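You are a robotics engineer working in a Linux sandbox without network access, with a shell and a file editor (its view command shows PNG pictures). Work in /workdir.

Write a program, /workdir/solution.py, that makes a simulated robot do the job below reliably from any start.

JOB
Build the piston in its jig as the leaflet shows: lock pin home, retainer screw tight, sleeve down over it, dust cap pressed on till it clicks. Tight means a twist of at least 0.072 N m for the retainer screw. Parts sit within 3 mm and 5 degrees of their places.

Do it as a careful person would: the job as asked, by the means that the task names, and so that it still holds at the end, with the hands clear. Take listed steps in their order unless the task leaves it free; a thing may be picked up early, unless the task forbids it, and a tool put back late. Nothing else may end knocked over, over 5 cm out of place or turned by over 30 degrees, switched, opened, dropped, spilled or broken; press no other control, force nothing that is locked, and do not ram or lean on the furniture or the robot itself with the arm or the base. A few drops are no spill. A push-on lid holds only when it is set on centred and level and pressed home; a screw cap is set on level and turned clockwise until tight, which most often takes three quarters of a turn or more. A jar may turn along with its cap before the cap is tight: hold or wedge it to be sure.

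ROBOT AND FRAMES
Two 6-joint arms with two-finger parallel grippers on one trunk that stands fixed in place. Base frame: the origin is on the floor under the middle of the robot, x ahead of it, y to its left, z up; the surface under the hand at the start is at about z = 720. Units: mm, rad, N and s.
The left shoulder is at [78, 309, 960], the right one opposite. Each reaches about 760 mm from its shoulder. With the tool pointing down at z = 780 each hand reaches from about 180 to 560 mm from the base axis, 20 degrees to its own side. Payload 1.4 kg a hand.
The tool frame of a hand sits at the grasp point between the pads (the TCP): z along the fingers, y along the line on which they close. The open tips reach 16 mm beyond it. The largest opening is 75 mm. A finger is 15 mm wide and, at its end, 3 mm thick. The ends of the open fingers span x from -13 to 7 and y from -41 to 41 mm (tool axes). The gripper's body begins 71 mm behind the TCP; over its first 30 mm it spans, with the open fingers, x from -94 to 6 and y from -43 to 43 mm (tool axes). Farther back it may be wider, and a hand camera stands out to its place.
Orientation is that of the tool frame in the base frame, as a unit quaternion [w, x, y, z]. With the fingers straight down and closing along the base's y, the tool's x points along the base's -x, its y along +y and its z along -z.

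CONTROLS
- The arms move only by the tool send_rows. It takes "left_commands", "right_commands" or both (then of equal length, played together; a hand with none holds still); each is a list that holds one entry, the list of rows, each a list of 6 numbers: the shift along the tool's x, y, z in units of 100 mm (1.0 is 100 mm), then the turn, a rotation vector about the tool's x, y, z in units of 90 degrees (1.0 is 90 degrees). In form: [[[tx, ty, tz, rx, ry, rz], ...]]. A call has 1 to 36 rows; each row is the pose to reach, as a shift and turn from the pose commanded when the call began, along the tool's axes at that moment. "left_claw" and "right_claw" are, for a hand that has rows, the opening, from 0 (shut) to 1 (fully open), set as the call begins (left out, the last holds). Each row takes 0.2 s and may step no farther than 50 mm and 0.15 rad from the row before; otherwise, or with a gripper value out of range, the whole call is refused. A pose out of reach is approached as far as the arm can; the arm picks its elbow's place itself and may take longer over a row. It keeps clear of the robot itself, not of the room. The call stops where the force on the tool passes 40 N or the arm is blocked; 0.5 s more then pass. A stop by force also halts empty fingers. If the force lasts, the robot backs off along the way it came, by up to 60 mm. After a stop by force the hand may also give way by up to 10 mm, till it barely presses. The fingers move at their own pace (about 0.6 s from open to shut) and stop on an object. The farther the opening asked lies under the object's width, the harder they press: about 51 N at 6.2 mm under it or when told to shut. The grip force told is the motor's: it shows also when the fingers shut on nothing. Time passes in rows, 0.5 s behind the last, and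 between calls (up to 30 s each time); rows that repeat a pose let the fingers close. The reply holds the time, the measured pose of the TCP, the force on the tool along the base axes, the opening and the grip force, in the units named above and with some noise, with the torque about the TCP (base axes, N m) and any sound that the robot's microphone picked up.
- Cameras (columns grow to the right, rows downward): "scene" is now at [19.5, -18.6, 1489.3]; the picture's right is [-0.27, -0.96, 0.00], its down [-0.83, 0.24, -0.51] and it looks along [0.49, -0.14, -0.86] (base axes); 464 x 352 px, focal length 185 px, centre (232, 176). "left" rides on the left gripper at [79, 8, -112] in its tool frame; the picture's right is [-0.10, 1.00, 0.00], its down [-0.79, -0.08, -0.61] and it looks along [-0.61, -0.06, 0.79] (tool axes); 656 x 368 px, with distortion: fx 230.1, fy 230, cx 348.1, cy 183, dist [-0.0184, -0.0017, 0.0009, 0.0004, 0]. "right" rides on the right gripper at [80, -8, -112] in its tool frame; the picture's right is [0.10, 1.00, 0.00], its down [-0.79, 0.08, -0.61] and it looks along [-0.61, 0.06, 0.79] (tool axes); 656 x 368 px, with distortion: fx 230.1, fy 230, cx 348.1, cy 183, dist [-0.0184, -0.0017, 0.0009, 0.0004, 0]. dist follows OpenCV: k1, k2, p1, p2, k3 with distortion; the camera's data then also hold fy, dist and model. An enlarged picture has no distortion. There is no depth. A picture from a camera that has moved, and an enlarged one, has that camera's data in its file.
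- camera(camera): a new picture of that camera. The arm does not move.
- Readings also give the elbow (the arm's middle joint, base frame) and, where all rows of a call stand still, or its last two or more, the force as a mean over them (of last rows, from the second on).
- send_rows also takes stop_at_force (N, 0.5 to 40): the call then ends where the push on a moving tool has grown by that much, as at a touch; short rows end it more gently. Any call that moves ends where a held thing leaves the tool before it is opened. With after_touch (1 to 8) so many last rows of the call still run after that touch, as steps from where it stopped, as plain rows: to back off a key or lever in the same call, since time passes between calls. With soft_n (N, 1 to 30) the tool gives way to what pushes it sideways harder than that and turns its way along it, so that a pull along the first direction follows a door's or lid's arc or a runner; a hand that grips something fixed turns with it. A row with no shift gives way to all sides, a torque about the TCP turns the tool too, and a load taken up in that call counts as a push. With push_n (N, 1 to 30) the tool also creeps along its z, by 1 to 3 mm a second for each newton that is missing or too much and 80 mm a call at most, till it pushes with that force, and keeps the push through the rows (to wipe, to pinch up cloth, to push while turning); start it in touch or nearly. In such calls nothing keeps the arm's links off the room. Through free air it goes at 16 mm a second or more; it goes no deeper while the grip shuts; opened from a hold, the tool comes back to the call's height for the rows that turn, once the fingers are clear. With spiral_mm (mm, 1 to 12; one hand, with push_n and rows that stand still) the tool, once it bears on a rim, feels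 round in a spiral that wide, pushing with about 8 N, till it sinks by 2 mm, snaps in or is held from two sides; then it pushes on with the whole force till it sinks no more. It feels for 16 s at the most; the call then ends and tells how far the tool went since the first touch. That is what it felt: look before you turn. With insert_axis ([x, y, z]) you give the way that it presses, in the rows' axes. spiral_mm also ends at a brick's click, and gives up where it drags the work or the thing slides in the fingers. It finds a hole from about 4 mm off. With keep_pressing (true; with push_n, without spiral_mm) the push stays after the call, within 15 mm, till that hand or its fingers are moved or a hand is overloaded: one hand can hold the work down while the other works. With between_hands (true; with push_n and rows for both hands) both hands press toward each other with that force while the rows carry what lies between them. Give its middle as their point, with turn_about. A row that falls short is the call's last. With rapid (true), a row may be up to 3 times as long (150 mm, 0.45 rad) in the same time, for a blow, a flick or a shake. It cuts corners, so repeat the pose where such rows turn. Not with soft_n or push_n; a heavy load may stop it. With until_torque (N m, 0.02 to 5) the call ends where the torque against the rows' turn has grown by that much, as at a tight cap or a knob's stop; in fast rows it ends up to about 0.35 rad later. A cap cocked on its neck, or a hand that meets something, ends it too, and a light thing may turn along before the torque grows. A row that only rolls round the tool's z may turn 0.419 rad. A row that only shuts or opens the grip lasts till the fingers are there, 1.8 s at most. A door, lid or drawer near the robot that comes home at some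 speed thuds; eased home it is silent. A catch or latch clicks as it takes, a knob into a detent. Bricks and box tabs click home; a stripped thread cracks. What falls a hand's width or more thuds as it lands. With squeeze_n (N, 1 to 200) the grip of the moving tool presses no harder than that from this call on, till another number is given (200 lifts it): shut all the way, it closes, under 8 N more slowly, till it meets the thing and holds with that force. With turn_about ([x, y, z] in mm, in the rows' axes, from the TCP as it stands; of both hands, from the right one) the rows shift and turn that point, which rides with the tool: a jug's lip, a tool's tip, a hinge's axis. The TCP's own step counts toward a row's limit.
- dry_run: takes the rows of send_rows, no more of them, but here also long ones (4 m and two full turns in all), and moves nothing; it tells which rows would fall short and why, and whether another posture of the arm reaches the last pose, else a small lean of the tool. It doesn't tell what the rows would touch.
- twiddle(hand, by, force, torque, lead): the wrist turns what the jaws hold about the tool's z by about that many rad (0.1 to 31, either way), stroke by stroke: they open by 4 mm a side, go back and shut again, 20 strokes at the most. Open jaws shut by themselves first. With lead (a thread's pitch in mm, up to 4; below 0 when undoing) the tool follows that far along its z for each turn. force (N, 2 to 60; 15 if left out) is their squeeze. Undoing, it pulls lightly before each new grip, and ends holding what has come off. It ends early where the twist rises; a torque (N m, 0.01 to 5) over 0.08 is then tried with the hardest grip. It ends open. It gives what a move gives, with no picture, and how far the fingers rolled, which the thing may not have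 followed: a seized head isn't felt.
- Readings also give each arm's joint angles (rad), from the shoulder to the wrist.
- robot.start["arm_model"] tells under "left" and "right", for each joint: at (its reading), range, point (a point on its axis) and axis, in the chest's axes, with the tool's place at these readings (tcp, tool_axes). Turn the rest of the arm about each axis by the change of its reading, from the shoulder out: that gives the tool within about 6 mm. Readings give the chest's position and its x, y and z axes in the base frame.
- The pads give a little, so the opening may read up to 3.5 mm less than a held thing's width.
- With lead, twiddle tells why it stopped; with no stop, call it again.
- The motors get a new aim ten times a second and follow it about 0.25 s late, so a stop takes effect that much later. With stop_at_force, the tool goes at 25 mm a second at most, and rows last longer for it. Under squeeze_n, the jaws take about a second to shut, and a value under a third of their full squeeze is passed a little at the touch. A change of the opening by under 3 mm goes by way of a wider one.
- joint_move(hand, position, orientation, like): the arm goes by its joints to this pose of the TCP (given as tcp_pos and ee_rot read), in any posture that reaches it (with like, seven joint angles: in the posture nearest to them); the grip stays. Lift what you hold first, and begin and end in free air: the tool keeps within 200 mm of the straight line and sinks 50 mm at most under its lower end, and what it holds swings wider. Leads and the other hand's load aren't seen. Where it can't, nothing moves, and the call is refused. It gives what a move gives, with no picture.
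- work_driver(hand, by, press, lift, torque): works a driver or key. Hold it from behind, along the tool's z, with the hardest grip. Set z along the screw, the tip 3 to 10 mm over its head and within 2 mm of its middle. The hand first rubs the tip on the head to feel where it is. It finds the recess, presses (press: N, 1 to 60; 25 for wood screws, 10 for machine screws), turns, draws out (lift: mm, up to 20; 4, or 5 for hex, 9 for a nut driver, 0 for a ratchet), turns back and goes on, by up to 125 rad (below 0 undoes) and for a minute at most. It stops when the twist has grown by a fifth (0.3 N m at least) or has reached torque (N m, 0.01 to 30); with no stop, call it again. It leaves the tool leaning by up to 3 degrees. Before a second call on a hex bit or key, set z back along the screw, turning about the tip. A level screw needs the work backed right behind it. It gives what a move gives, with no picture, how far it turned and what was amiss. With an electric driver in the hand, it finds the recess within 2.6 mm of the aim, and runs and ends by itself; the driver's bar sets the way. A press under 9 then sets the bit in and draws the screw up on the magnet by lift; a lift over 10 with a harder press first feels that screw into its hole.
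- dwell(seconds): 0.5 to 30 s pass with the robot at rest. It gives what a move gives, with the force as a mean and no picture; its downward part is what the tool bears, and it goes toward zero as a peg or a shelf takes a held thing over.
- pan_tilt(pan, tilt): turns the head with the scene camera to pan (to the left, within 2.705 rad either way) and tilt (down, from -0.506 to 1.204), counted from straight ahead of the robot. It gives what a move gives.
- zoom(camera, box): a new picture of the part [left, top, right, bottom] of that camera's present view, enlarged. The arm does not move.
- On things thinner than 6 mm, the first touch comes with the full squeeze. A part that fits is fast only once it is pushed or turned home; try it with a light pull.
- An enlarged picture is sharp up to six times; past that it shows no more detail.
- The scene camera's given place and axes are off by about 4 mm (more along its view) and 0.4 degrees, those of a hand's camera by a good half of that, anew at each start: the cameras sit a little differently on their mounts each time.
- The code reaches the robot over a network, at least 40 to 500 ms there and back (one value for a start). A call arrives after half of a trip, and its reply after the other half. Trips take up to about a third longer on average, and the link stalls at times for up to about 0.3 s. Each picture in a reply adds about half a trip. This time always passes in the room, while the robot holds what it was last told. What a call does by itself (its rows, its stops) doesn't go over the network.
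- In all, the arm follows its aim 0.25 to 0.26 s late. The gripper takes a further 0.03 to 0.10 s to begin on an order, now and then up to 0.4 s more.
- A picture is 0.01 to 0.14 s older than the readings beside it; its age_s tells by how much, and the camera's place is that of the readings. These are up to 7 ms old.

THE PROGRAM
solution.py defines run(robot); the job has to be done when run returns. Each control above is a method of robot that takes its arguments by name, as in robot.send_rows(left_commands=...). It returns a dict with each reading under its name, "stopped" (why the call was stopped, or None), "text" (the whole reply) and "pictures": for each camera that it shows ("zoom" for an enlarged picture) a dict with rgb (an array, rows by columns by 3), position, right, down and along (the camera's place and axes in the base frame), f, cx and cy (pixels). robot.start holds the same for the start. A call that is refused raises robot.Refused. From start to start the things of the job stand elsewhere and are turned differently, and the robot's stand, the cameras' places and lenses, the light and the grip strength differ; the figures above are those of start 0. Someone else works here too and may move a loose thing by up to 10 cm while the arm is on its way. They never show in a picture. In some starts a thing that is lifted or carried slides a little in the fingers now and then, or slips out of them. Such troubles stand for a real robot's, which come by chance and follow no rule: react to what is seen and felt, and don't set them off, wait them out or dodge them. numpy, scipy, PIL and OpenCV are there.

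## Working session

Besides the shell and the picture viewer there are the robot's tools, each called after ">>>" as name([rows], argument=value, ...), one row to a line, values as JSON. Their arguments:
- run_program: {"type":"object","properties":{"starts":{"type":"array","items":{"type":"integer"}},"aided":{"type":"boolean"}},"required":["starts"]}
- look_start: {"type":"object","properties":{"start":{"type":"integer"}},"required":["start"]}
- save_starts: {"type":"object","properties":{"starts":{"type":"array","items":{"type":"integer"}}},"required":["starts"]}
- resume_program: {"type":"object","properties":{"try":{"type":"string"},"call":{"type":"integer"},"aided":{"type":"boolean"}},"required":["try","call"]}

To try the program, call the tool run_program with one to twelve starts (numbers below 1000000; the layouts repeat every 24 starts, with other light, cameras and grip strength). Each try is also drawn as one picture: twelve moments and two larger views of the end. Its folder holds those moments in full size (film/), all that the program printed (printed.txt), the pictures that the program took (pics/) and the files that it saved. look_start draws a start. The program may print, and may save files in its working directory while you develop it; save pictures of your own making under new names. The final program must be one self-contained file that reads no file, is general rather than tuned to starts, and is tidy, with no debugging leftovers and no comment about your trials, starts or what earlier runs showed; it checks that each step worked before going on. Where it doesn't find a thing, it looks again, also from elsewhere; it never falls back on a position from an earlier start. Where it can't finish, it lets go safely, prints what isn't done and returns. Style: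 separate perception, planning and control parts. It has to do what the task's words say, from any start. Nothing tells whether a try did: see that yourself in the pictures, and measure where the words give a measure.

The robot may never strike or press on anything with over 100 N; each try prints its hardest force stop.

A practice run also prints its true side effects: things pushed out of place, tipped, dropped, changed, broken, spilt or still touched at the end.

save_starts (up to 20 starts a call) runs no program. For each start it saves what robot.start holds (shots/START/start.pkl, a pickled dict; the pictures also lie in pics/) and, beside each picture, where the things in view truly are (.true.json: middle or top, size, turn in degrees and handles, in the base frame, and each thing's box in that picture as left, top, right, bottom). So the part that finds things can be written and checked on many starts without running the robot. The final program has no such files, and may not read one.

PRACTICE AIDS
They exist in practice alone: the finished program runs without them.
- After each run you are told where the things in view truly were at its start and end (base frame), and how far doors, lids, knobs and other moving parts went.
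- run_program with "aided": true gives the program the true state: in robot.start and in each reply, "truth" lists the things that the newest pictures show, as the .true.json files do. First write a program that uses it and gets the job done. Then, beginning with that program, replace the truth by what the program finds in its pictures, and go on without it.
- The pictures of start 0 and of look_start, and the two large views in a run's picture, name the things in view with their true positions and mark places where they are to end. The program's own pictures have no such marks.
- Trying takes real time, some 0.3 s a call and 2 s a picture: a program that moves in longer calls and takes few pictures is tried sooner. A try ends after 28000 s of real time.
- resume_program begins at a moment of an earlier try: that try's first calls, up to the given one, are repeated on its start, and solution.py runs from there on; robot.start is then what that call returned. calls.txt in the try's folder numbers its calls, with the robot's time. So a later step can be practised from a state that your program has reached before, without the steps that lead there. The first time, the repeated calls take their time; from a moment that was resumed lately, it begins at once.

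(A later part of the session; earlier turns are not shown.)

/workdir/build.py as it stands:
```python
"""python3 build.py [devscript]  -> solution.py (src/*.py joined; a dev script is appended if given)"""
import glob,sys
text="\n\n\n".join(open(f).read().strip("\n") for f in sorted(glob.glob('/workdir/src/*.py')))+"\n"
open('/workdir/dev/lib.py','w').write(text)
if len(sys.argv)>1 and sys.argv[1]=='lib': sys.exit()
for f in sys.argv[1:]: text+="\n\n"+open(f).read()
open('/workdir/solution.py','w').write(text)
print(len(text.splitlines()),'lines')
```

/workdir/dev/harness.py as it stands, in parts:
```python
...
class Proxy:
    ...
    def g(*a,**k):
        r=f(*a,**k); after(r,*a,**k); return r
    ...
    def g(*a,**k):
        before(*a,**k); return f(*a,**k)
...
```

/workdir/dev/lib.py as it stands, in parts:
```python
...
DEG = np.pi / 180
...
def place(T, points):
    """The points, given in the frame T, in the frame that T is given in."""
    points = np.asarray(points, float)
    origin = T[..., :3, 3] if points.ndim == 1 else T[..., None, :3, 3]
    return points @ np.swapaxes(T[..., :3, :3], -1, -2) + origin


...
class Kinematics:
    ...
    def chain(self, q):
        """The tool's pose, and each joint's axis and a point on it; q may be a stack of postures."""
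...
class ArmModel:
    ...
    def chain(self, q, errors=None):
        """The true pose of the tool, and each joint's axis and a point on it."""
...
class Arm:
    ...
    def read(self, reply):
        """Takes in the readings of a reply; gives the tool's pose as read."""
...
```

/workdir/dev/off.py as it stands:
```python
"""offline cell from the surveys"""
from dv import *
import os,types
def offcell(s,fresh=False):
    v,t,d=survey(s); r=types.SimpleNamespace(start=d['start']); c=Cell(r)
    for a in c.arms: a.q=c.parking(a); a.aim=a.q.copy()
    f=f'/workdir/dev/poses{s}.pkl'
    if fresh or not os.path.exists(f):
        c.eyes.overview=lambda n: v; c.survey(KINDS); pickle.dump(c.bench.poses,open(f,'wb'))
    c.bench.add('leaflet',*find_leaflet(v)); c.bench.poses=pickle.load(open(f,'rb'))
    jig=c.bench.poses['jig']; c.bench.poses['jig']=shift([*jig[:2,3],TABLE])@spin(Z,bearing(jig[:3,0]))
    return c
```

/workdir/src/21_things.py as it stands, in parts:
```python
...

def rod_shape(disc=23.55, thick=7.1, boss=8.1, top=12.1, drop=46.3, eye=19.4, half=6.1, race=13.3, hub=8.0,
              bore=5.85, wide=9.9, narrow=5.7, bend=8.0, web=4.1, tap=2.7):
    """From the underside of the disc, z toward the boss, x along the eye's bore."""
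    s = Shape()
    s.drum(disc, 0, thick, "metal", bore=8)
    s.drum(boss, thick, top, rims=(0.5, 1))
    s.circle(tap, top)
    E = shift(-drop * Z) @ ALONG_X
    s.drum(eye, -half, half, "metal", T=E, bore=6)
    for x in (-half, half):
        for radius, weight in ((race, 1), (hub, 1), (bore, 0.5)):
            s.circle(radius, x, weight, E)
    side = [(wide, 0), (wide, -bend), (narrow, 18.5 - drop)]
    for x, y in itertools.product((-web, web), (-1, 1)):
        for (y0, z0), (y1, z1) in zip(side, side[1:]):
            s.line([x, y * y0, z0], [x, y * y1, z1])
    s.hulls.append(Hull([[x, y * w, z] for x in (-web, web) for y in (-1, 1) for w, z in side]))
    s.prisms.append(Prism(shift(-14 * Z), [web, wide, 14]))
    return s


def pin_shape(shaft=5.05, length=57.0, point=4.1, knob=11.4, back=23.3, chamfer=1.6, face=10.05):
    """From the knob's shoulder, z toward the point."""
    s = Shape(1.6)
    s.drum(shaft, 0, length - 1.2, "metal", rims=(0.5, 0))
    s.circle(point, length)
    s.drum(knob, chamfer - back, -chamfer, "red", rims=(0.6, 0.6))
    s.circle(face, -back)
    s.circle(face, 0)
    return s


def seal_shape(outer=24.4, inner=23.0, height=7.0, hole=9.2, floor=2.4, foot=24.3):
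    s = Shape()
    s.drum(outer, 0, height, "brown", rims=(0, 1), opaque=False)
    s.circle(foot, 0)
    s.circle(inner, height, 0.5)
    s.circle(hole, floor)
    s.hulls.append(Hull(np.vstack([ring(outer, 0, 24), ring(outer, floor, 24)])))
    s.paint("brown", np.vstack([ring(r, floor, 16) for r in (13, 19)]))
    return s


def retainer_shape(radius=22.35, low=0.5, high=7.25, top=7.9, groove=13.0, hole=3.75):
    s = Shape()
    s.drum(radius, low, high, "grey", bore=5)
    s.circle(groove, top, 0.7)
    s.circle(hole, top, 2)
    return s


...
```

```bash
cd /workdir/dev; python3 - <<'E'
import re
for f,pairs in (('../src/21_things.py',[
 ("disc=23.55, thick=7.1, boss=8.1, top=12.1, drop=46.3, eye=19.4, half=6.1, race=13.3, hub=8.0,\n              bore=5.85, wide=9.9, narrow=5.7, bend=8.0, web=4.1, tap=2.7","disc=23.55, thick=7.0, boss=8.4, top=11.9, drop=46.4, eye=19.6, half=6.1, race=13.2, hub=8.2,\n              bore=6.0, wide=9.9, narrow=5.7, bend=8.0, web=4.1, tap=2.9"),
 ("shaft=5.05, length=57.0, point=4.1, knob=11.4, back=23.3, chamfer=1.6, face=10.05","shaft=5.15, length=57.0, point=4.15, knob=11.25, back=23.3, chamfer=1.5, face=10.0"),
 ("outer=24.4, inner=23.0, height=7.0, hole=9.2, floor=2.4, foot=24.3","outer=24.3, inner=22.75, height=6.9, hole=9.2, floor=2.35, foot=24.3"),
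 ("radius=22.35, low=0.5, high=7.25, top=7.9, groove=13.0, hole=3.75","radius=22.1, low=0.65, high=7.25, top=7.8, groove=12.95, hole=3.75")]),):
    s=open(f).read()
    for a,b in pairs: assert a in s,a; s=s.replace(a,b)
    open(f,'w').write(s)
E
cd ..; python3 build.py lib; cd dev; cat > t14.py <<'E'
from off import *
c=offcell(0); arms={a.side:a for a in c.arms}
rows=[l.split() for r in ('021','022') for l in open(glob.glob(f'../runs/{r}*/lag.txt')[0])]
side=np.array([r[0] for r in rows]); who=np.array([r[1] for r in rows]); D=np.array([r[2:] for r in rows],float).reshape(-1,6,6)
q,aim,ways,err,droop,band=(D[:,i] for i in range(6))
print(len(rows),{w:(who==w).sum() for w in set(who)})
for s in arms:
  k=arms[s].kinematics; T,ax,pt=k.chain(q)
  hand=place(T,[-35,0,-110])
  lever=np.sum(ax*np.cross(Z,hand[:,None]-pt),-1); lw=np.sum(ax*np.cross(Z,pt[:,3:4]-pt),-1); le=np.sum(ax*np.cross(Z,pt[:,2:3]-pt),-1)
  for j in range(6):
    for w in ('follow','nudge','advance'):
      m=(side==s)&(ways[:,j]!=0)&(who==w)
      if m.sum()<12: continue
      y=(aim-q)[m,j]/DEG; g=(lever[m,j]+(lw[m,j]+le[m,j]*(j==1))*(j<3))/1000
      A=np.c_[np.ones(m.sum()),g,ways[m,j],ways[m,j]*abs(g)]
      x=np.linalg.lstsq(A,y,rcond=None)[0]; r=y-A@x
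      print(s[0],j,w,m.sum(),'coef',x,'g %.2f..%.2f'%(g.min(),g.max()),'res %.2f mad %.2f'%(r.std(),1.48*np.median(abs(r))),'now %.2f mad %.2f'%(np.sqrt(np.mean(err[m,j]**2))/DEG,1.48*np.median(abs(err[m,j]))/DEG),'bias along way %.2f'%(np.mean(err[m,j]*ways[m,j])/DEG))
E
python3 t14.py
```

```text
260 {np.str_('advance'): np.int64(8), np.str_('nudge'): np.int64(186), np.str_('follow'): np.int64(66)}
l 0 follow 20 coef [0.04 0.   0.36 0.  ] g 0.00..0.00 res 0.13 mad 0.10 now 0.19 mad 0.19 bias along way 0.08
l 0 nudge 16 coef [0.18 0.   0.18 0.  ] g 0.00..0.00 res 0.07 mad 0.10 now 0.08 mad 0.09 bias along way -0.03
l 1 follow 27 coef [-0.09 -0.13  0.37  1.08] g 0.50..1.29 res 0.26 mad 0.16 now 0.44 mad 0.32 bias along way 0.03
l 2 follow 26 coef [-0.75  1.38 -0.37  2.62] g 0.39..0.57 res 0.24 mad 0.29 now 0.38 mad 0.34 bias along way 0.08
l 3 follow 27 coef [-0.19  1.9   0.5   6.05] g -0.01..0.11 res 0.34 mad 0.31 now 0.43 mad 0.43 bias along way -0.02
l 3 nudge 16 coef [-0.91 12.92  1.18 -5.34] g 0.02..0.10 res 0.17 mad 0.16 now 0.31 mad 0.30 bias along way 0.04
l 4 follow 20 coef [ -0.06 -14.08   0.86  -3.74] g -0.03..0.03 res 0.14 mad 0.15 now 0.42 mad 0.35 bias along way 0.09
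l 5 follow 20 coef [  0.01 -25.63   0.87 -17.19] g -0.01..0.01 res 0.33 mad 0.38 now 0.38 mad 0.40 bias along way -0.00
l 5 nudge 21 coef [   0.07 2211.82    0.53 2235.61] g -0.00..0.01 res 0.08 mad 0.12 now 0.11 mad 0.15 bias along way 0.02
r 0 follow 20 coef [-0.03  0.    0.36  0.  ] g 0.00..0.00 res 0.14 mad 0.16 now 0.20 mad 0.11 bias along way 0.07
r 0 nudge 23 coef [0.22 0.   0.22 0.  ] g 0.00..0.00 res 0.09 mad 0.11 now 0.11 mad 0.10 bias along way 0.02
r 1 follow 34 coef [ 0.26 -0.48  0.21  1.24] g 0.50..1.20 res 0.29 mad 0.30 now 0.50 mad 0.43 bias along way -0.03
r 1 nudge 67 coef [ 0.91 -0.26  0.91 -0.26] g 0.97..1.17 res 0.30 mad 0.30 now 0.29 mad 0.31 bias along way 0.02
r 2 follow 34 coef [ 0.05 -0.29  0.09  1.44] g 0.24..0.52 res 0.44 mad 0.47 now 0.52 mad 0.43 bias along way -0.01
r 2 nudge 115 coef [-9.91 19.74 -9.91 19.74] g 0.51..0.52 res 0.36 mad 0.29 now 0.43 mad 0.39 bias along way -0.01
r 3 follow 33 coef [-0.11 -2.38  0.65  0.68] g -0.03..0.11 res 0.37 mad 0.31 now 0.46 mad 0.39 bias along way -0.04
r 4 follow 25 coef [  0.01 -12.56   0.81   5.35] g -0.03..0.05 res 0.17 mad 0.14 now 0.38 mad 0.29 bias along way 0.11
r 4 nudge 23 coef [  0.59  49.76   0.59 -49.76] g -0.00..-0.00 res 0.23 mad 0.22 now 0.24 mad 0.26 bias along way -0.03
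r 5 follow 23 coef [  0.01 -10.63   0.73   8.18] g -0.01..0.01 res 0.22 mad 0.26 now 0.30 mad 0.33 bias along way 0.01
r 5 nudge 128 coef [   0.34  463.4     0.34 -738.08] g -0.00..0.00 res 0.14 mad 0.15 now 0.17 mad 0.18 bias along way -0.00
```

```bash
cd /workdir/dev; cat >> t14.py <<'E'
m=(side=='right')&(who=='nudge')
for i in np.flatnonzero(m)[:75]:
    print(i,ways[i].astype(int),'q',q[i]/DEG,'strain',(aim-q)[i]/DEG,'err',err[i]*(ways[i]!=0)/DEG)
E
python3 t14.py | tail -75 | cut -c1-190
```

```text
39 [ 0  1  0 -1  0  0] q [ 55.71  56.9    5.72 -49.29 -44.51  73.12] strain [-0.13  0.9   0.11 -1.11 -0.12 -0.17] err [ 0.   -0.33  0.   -0.34  0.    0.  ]
46 [0 1 1 0 0 1] q [  7.93  50.17 -30.04 -23.61  40.73  77.93] strain [-0.05  0.91  0.29  0.02  0.4   0.39] err [ 0.   -0.07 -0.36  0.   -0.   -0.22]
47 [1 1 0 0 0 1] q [  8.19  50.13 -30.07 -23.56  40.74  77.68] strain [ 0.42  0.77 -0.07 -0.19  0.4   0.78] err [ 0.16 -0.18  0.   -0.   -0.    0.34]
48 [1 1 0 0 0 1] q [  8.33  50.03 -30.03 -23.72  40.71  77.97] strain [ 0.36  0.81 -0.13  0.01  0.45  0.81] err [ 0.02 -0.06 -0.    0.    0.    0.1 ]
49 [0 1 1 0 0 0] q [  8.16  49.98 -30.03 -23.73  40.73  78.  ] strain [ 0.07  0.63  0.57 -0.23  0.44 -0.04] err [ 0.   -0.21  0.21 -0.    0.   -0.  ]
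50 [1 0 0 0 0 1] q [  8.31  50.09 -30.21 -23.63  40.73  78.11] strain [ 0.41 -0.37  0.14 -0.25  0.42  0.47] err [ 0.06 -0.    0.   -0.   -0.   -0.28]
51 [0 1 0 0 0 1] q [  8.19  49.98 -30.21 -23.57  40.71  77.83] strain [ 0.1   0.72 -0.04 -0.2   0.45  0.39] err [ 0.   -0.02 -0.   -0.    0.   -0.14]
52 [1 0 0 0 0 0] q [  8.22  49.86 -29.99 -23.78  40.74  77.91] strain [ 0.53 -0.15 -0.26  0.06  0.38 -0.22] err [ 0.16  0.   -0.    0.   -0.   -0.  ]
53 [1 0 0 0 0 1] q [  8.22  49.92 -30.11 -23.71  40.74  77.92] strain [ 0.58 -0.32  0.08 -0.22  0.43  0.32] err [ 0.14 -0.    0.   -0.    0.   -0.14]
54 [1 0 0 0 0 1] q [  8.43  49.95 -30.19 -23.46  40.7   77.8 ] strain [ 0.44 -0.3   0.04 -0.39  0.45  0.34] err [-0.07 -0.    0.   -0.    0.   -0.06]
56 [1 1 0 0 0 1] q [  8.65  49.69 -30.34 -23.52  39.82  77.28] strain [ 0.47  1.03  0.02 -0.15  0.45  0.72] err [-0.    0.29  0.   -0.    0.    0.18]
57 [1 0 1 0 0 0] q [  8.34  50.7  -32.1  -22.13  40.22  77.91] strain [ 0.53 -0.12  0.52 -0.1   0.46 -0.08] err [ 0.05  0.    0.06  0.    0.   -0.  ]
58 [1 1 1 0 0 1] q [  8.55  51.06 -32.11 -21.91  40.19  78.01] strain [ 0.49  0.63  0.84 -0.5   0.49  0.29] err [-0.01 -0.24  0.35 -0.    0.   -0.32]
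59 [0 1 0 0 0 1] q [  8.57  50.8  -31.89 -22.08  40.19  77.2 ] strain [ 0.08  0.84 -0.17 -0.07  0.49  0.4 ] err [-0.    0.08 -0.    0.    0.    0.04]
60 [0 0 0 0 0 1] q [  8.56  50.75 -31.72 -21.97  40.18  77.79] strain [ 0.11 -0.18 -0.02 -0.21  0.45  0.34] err [ 0.    0.   -0.   -0.    0.   -0.04]
61 [0 0 1 0 0 1] q [  8.56  50.78 -31.73 -21.84  40.18  77.22] strain [ 0.1  -0.25  0.35 -0.23  0.44  0.61] err [-0.   -0.   -0.42 -0.    0.    0.25]
62 [0 0 1 0 0 1] q [  8.59  50.8  -32.41 -21.81  40.17  77.65] strain [ 0.07 -0.25  0.55 -0.12  0.45  0.41] err [-0.   -0.    0.12 -0.    0.   -0.15]
64 [1 1 0 0 0 1] q [  8.45  49.71 -30.28 -23.6   39.69  77.15] strain [ 0.58  0.99 -0.08 -0.2   0.51  0.37] err [ 0.14  0.25 -0.   -0.    0.   -0.12]
65 [1 1 0 0 0 1] q [  8.52  49.7  -30.1  -23.68  39.7   77.38] strain [ 0.58  1.15 -0.25 -0.02  0.5   0.39] err [ 0.08  0.3  -0.    0.   -0.   -0.04]
66 [1 0 1 0 0 0] q [  8.89  49.63 -29.77 -23.83  39.7   77.51] strain [ 0.36 -0.03  0.29 -0.12  0.53 -0.19] err [-0.17  0.   -0.11 -0.    0.   -0.  ]
67 [1 0 0 0 0 0] q [  8.77  49.61 -29.32 -24.26  39.69  77.5 ] strain [ 0.39 -0.23 -0.54  0.33  0.51 -0.08] err [-0.07  0.   -0.    0.    0.    0.  ]
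68 [0 1 0 0 0 1] q [  8.68  49.14 -29.11 -24.19  39.69  76.39] strain [ 0.08  1.3  -0.39 -0.29  0.55  0.55] err [ 0.    0.31 -0.   -0.    0.    0.13]
69 [0 1 1 0 0 0] q [  8.71  49.37 -28.87 -24.31  39.69  76.34] strain [ 0.05  1.33 -0.46  0.03  0.5  -0.01] err [-0.    0.2  -0.82  0.   -0.    0.  ]
70 [0 0 1 0 0 0] q [  8.71  49.37 -29.9  -24.41  39.7   76.32] strain [ 0.07 -0.12  0.07  0.    0.5  -0.06] err [-0.   -0.    0.37  0.   -0.    0.  ]
71 [0 0 1 0 0 0] q [  8.71  49.4  -29.59 -24.39  39.68  76.36] strain [ 0.08 -0.14  0.15 -0.12  0.52 -0.1 ] err [ 0.   -0.    0.15 -0.    0.   -0.  ]
73 [0 1 1 0 0 0] q [  8.81  45.88 -21.7  -32.45  38.37  70.88] strain [ 0.13  1.21 -0.31  0.3   0.6  -0.06] err [ 0.    0.15 -1.27  0.    0.    0.  ]
74 [1 1 1 0 0 0] q [  9.11  45.6  -22.17 -32.54  38.4   70.88] strain [ 0.26  1.16 -0.07 -0.25  0.47 -0.08] err [-0.17  0.03 -0.01  0.   -0.   -0.  ]
75 [1 0 0 0 0 1] q [  8.8   45.61 -22.2  -32.57  38.49  70.83] strain [ 0.45 -0.53 -0.49 -0.32  0.41  0.55] err [ 0.1  -0.    0.    0.   -0.    0.08]
76 [0 1 1 0 0 0] q [  8.74  45.15 -21.19 -33.26  38.42  70.7 ] strain [ 0.11  1.4  -0.79  0.21  0.58  0.01] err [ 0.    0.25 -0.73  0.    0.    0.  ]
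77 [1 0 0 0 0 1] q [  8.84  45.22 -21.56 -33.19  38.46  70.83] strain [ 0.44 -0.53 -0.63 -0.41  0.47  0.6 ] err [ 0.04 -0.    0.   -0.   -0.    0.09]
78 [0 0 0 0 0 1] q [  8.87  45.26 -21.88 -33.2   38.44  70.47] strain [ 0.04 -0.48 -0.67 -0.34  0.52  0.47] err [-0.   -0.    0.    0.    0.   -0.08]
79 [0 0 1 0 0 1] q [  8.86  45.16 -22.27 -33.17  38.41  70.88] strain [ 0.07 -0.35  0.22 -0.37  0.54  0.37] err [ 0.    0.    0.87 -0.    0.   -0.14]
80 [0 0 1 0 0 0] q [  8.77  45.18 -21.98 -33.2   38.42  70.82] strain [ 0.16 -0.47  0.66 -0.31  0.49 -0.04] err [ 0.   -0.    0.61  0.   -0.    0.  ]
81 [1 0 1 0 0 0] q [  8.96  44.98 -20.62 -33.26  38.46  70.8 ] strain [ 0.33 -0.25 -0.2  -0.28  0.46 -0.07] err [-0.08  0.   -0.74  0.   -0.    0.  ]
82 [1 0 1 0 0 0] q [  8.88  45.14 -21.92 -33.36  38.45  70.71] strain [ 0.35 -0.61  0.65 -0.24  0.51  0.  ] err [-0.03 -0.    0.71  0.    0.    0.  ]
83 [0 0 1 0 0 0] q [  8.83  45.02 -21.2  -33.36  38.4   70.7 ] strain [ 0.09 -0.32  0.48 -0.34  0.55 -0.08] err [ 0.    0.   -0.03 -0.    0.    0.  ]
117 [1 0 0 0 0 0] q [ -6.87  36.3   18.91 -65.61  -3.71 -13.78] strain [ 0.39 -0.04 -0.17 -0.    0.12 -0.12] err [ 0.04 -0.    0.   -0.   -0.    0.  ]
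122 [0 1 0 0 0 1] q [ 17.07  55.39 -33.7  -32.11   1.2    1.2 ] strain [ 0.11  1.1   0.52 -0.48  0.13  0.54] err [ 0.    0.48 -0.    0.   -0.    0.11]
123 [0 1 1 0 1 1] q [ 16.98  55.28 -33.1  -32.44   1.79   1.72] strain [ 0.12  1.48  0.6  -0.38  0.84  0.54] err [ 0.    0.48 -0.41  0.   -0.23  0.06]
124 [0 0 1 0 0 1] q [ 16.88  55.27 -32.96 -32.76   1.8    2.17] strain [ 0.09  0.02  0.88 -0.43  0.06  0.58] err [ 0.    0.    0.19  0.   -0.    0.07]
125 [0 0 1 0 0 1] q [ 16.93  55.29 -32.59 -33.08   1.74   1.88] strain [-0.03 -0.04  0.91 -0.39  0.13  0.37] err [-0.   -0.    0.14  0.    0.   -0.17]
126 [0 1 1 0 0 0] q [ 16.91  55.87 -32.47 -32.94   1.73   1.89] strain [ 0.04  0.52  1.24 -0.85  0.07 -0.21] err [ 0.   -0.87  0.41 -0.    0.   -0.  ]
127 [0 1 1 0 0 1] q [ 16.87  54.71 -31.69 -33.27   1.8    1.79] strain [ 0.06  1.02  0.64 -0.38 -0.    0.37] err [ 0.    0.33 -0.52  0.   -0.   -0.1 ]
128 [0 1 1 0 0 0] q [ 16.9   54.59 -30.97 -34.05   1.79   1.75] strain [-0.02  1.29 -0.21 -0.02  0.05 -0.24] err [-0.    0.34 -0.96  0.   -0.   -0.  ]
129 [0 0 1 0 0 1] q [ 16.91  54.71 -31.34 -34.15   1.79   2.01] strain [ 0.01 -0.25  0.19 -0.52  0.07  0.58] err [-0.   -0.    0.21  0.    0.    0.16]
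130 [0 1 1 0 0 1] q [ 16.88  54.27 -31.22 -34.7    1.79   2.17] strain [ 0.04  1.46  0.28 -0.06  0.06  0.58] err [ 0.    0.23  0.21  0.   -0.    0.09]
131 [0 0 1 0 0 0] q [ 16.85  54.11 -30.28 -35.21   1.8    2.18] strain [ 0.05  0.1   0.05 -0.11  0.06 -0.17] err [ 0.    0.   -0.11  0.   -0.   -0.  ]
132 [0 1 1 0 0 1] q [ 16.91  53.88 -29.87 -35.76   1.81   1.58] strain [-0.04  1.39  0.18 -0.06  0.05  0.82] err [-0.    0.06  0.07  0.   -0.    0.28]
133 [0 1 1 0 0 1] q [ 16.86  53.25 -28.59 -36.61   1.82   2.65] strain [ 0.07  1.77 -0.44  0.23  0.05  0.49] err [ 0.    0.41 -0.58  0.   -0.   -0.27]
135 [0 1 1 0 0 1] q [ 17.01  54.85 -31.91 -33.88   0.7    0.58] strain [ 0.1   1.33  0.39 -0.15 -0.01  0.78] err [ 0.   -0.3   0.76 -0.   -0.    0.23]
136 [0 1 1 0 1 1] q [ 16.93  54.97 -31.76 -33.85   1.59   1.62] strain [ 0.1   1.18  0.66 -0.02  0.65  0.72] err [ 0.   -0.31  0.42 -0.   -0.33 -0.01]
137 [0 1 1 0 0 1] q [ 16.97  55.28 -31.9  -33.25   1.47   1.88] strain [-0.01  0.74  1.11 -0.6   0.1   0.76] err [-0.   -0.62  0.54 -0.    0.    0.03]
138 [0 1 0 0 0 1] q [ 16.96  54.79 -31.96 -33.04   1.42   1.24] strain [ 0.03  0.95  0.08 -0.28  0.04  0.59] err [ 0.    0.09  0.   -0.    0.   -0.15]
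139 [0 1 1 0 0 1] q [ 16.98  55.19 -32.21 -32.89   1.48   0.99] strain [-0.01  0.84  0.9  -0.15 -0.08  0.55] err [-0.   -0.06 -0.11 -0.   -0.   -0.12]
140 [0 0 1 0 0 1] q [ 17.07  55.1  -32.   -32.96   1.49   1.12] strain [-0.06 -0.24  0.45  0.08 -0.03  0.76] err [-0.    0.   -0.5   0.   -0.    0.14]
141 [0 0 1 0 0 1] q [ 17.04  55.18 -32.69 -32.8    1.46   1.78] strain [ 0.05 -0.41  0.83 -0.15  0.01  0.84] err [ 0.   -0.    0.28 -0.    0.    0.16]
146 [0 0 0 1 0 1] q [-14.78  41.91   9.1  -67.08  -2.46  -5.8 ] strain [ 0.21 -0.01 -0.37  0.54 -0.12  0.33] err [ 0.   -0.    0.   -0.09 -0.   -0.44]
147 [1 0 0 0 0 1] q [-14.65  41.89   9.11 -67.09  -2.58  -6.49] strain [ 0.37  0.02 -0.4  -0.06  0.13  0.8 ] err [ 0.01  0.   -0.    0.    0.    0.39]
152 [0 1 1 0 0 1] q [ 16.55  49.86 -22.63 -40.9    2.61   2.13] strain [-0.06  1.84  0.09 -0.28  0.13  0.44] err [-0.    0.43 -1.02  0.    0.   -0.27]
153 [0 1 1 0 0 1] q [ 16.6   51.19 -24.92 -40.88   2.6    2.2 ] strain [-0.02  0.77  1.69 -0.38  0.05  0.61] err [-0.   -0.99  1.4  -0.    0.    0.12]
155 [0 1 1 0 0 1] q [ 16.53  49.36 -21.73 -41.97   2.84   2.55] strain [-0.03  1.33  0.44 -0.36  0.1   0.56] err [-0.    0.37 -0.69 -0.    0.    0.01]
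156 [0 1 1 0 1 1] q [ 16.61  50.03 -22.77 -41.96   2.03   1.33] strain [-0.06  0.93  0.95 -0.37  1.29  0.8 ] err [-0.   -0.33  0.37 -0.    0.4   0.24]
157 [0 1 1 0 0 1] q [ 16.61  49.5  -22.01 -41.89   2.     1.17] strain [ 0.02  1.23  0.46 -0.42  0.19  0.59] err [-0.    0.23 -0.42 -0.    0.   -0.15]
158 [0 1 1 0 0 1] q [ 16.59  49.64 -22.41 -42.1    1.96   1.  ] strain [ 0.05  1.2   0.47 -0.15  0.19  0.57] err [ 0.    0.1  -0.07  0.    0.   -0.11]
159 [0 0 1 0 0 1] q [ 16.58  49.61 -22.14 -42.29   1.95   0.53] strain [ 0.03 -0.4   0.37 -0.17  0.16  0.66] err [ 0.    0.   -0.14  0.    0.    0.03]
160 [0 1 1 0 1 1] q [ 16.55  49.27 -21.55 -42.46   2.88   1.78] strain [ 0.    1.25  0.23 -0.16  0.8   0.47] err [-0.    0.1  -0.21  0.   -0.27 -0.17]
161 [0 0 0 0 0 1] q [ 16.58  49.37 -21.75 -42.45   2.8    2.69] strain [-0.01 -0.5  -0.26 -0.37  0.16  0.53] err [-0.   -0.    0.   -0.    0.   -0.03]
162 [0 0 1 0 0 0] q [ 16.68  49.23 -21.76 -42.56   2.8    2.7 ] strain [-0.07 -0.26  0.55 -0.25  0.08 -0.12] err [-0.   0.   0.2  0.   0.  -0. ]
163 [0 0 1 0 1 1] q [ 16.62  49.25 -22.12 -42.5    2.18   1.4 ] strain [ 0.08 -0.42  1.09 -0.41  0.96  0.68] err [ 0.   -0.    0.65 -0.    0.01  0.13]
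164 [0 0 1 0 0 1] q [ 16.65  49.13 -21.2  -42.71   2.19   1.01] strain [-0.   -0.28  0.64 -0.15  0.07  0.66] err [-0.    0.   -0.33  0.   -0.    0.05]
165 [0 0 1 0 1 1] q [ 16.59  49.2  -21.29 -42.8    2.64   1.51] strain [ 0.04 -0.45  0.61 -0.29  0.87  0.73] err [ 0.   -0.   -0.1   0.   -0.08  0.1 ]
166 [0 1 1 0 0 1] q [ 16.77  50.76 -24.31 -40.1    2.36   1.12] strain [-0.07  1.24  0.29 -0.16  0.14  0.63] err [-0.    0.05 -0.37  0.    0.   -0.04]
167 [0 0 1 0 0 1] q [ 16.63  50.65 -24.33 -40.38   2.43   1.73] strain [ 0.16 -0.27  0.22 -0.07 -0.01  0.54] err [ 0.    0.   -0.14  0.   -0.   -0.12]
168 [0 0 1 0 0 1] q [ 16.69  50.63 -24.41 -40.43   2.4    0.51] strain [-0.04 -0.36  0.53 -0.31  0.08  0.73] err [-0.    0.    0.23  0.    0.    0.12]
169 [0 0 1 0 0 1] q [ 16.78  50.6  -24.65 -40.45   2.28   0.91] strain [-0.07 -0.36  0.93 -0.33  0.17  0.82] err [-0.    0.    0.53  0.    0.    0.16]
```

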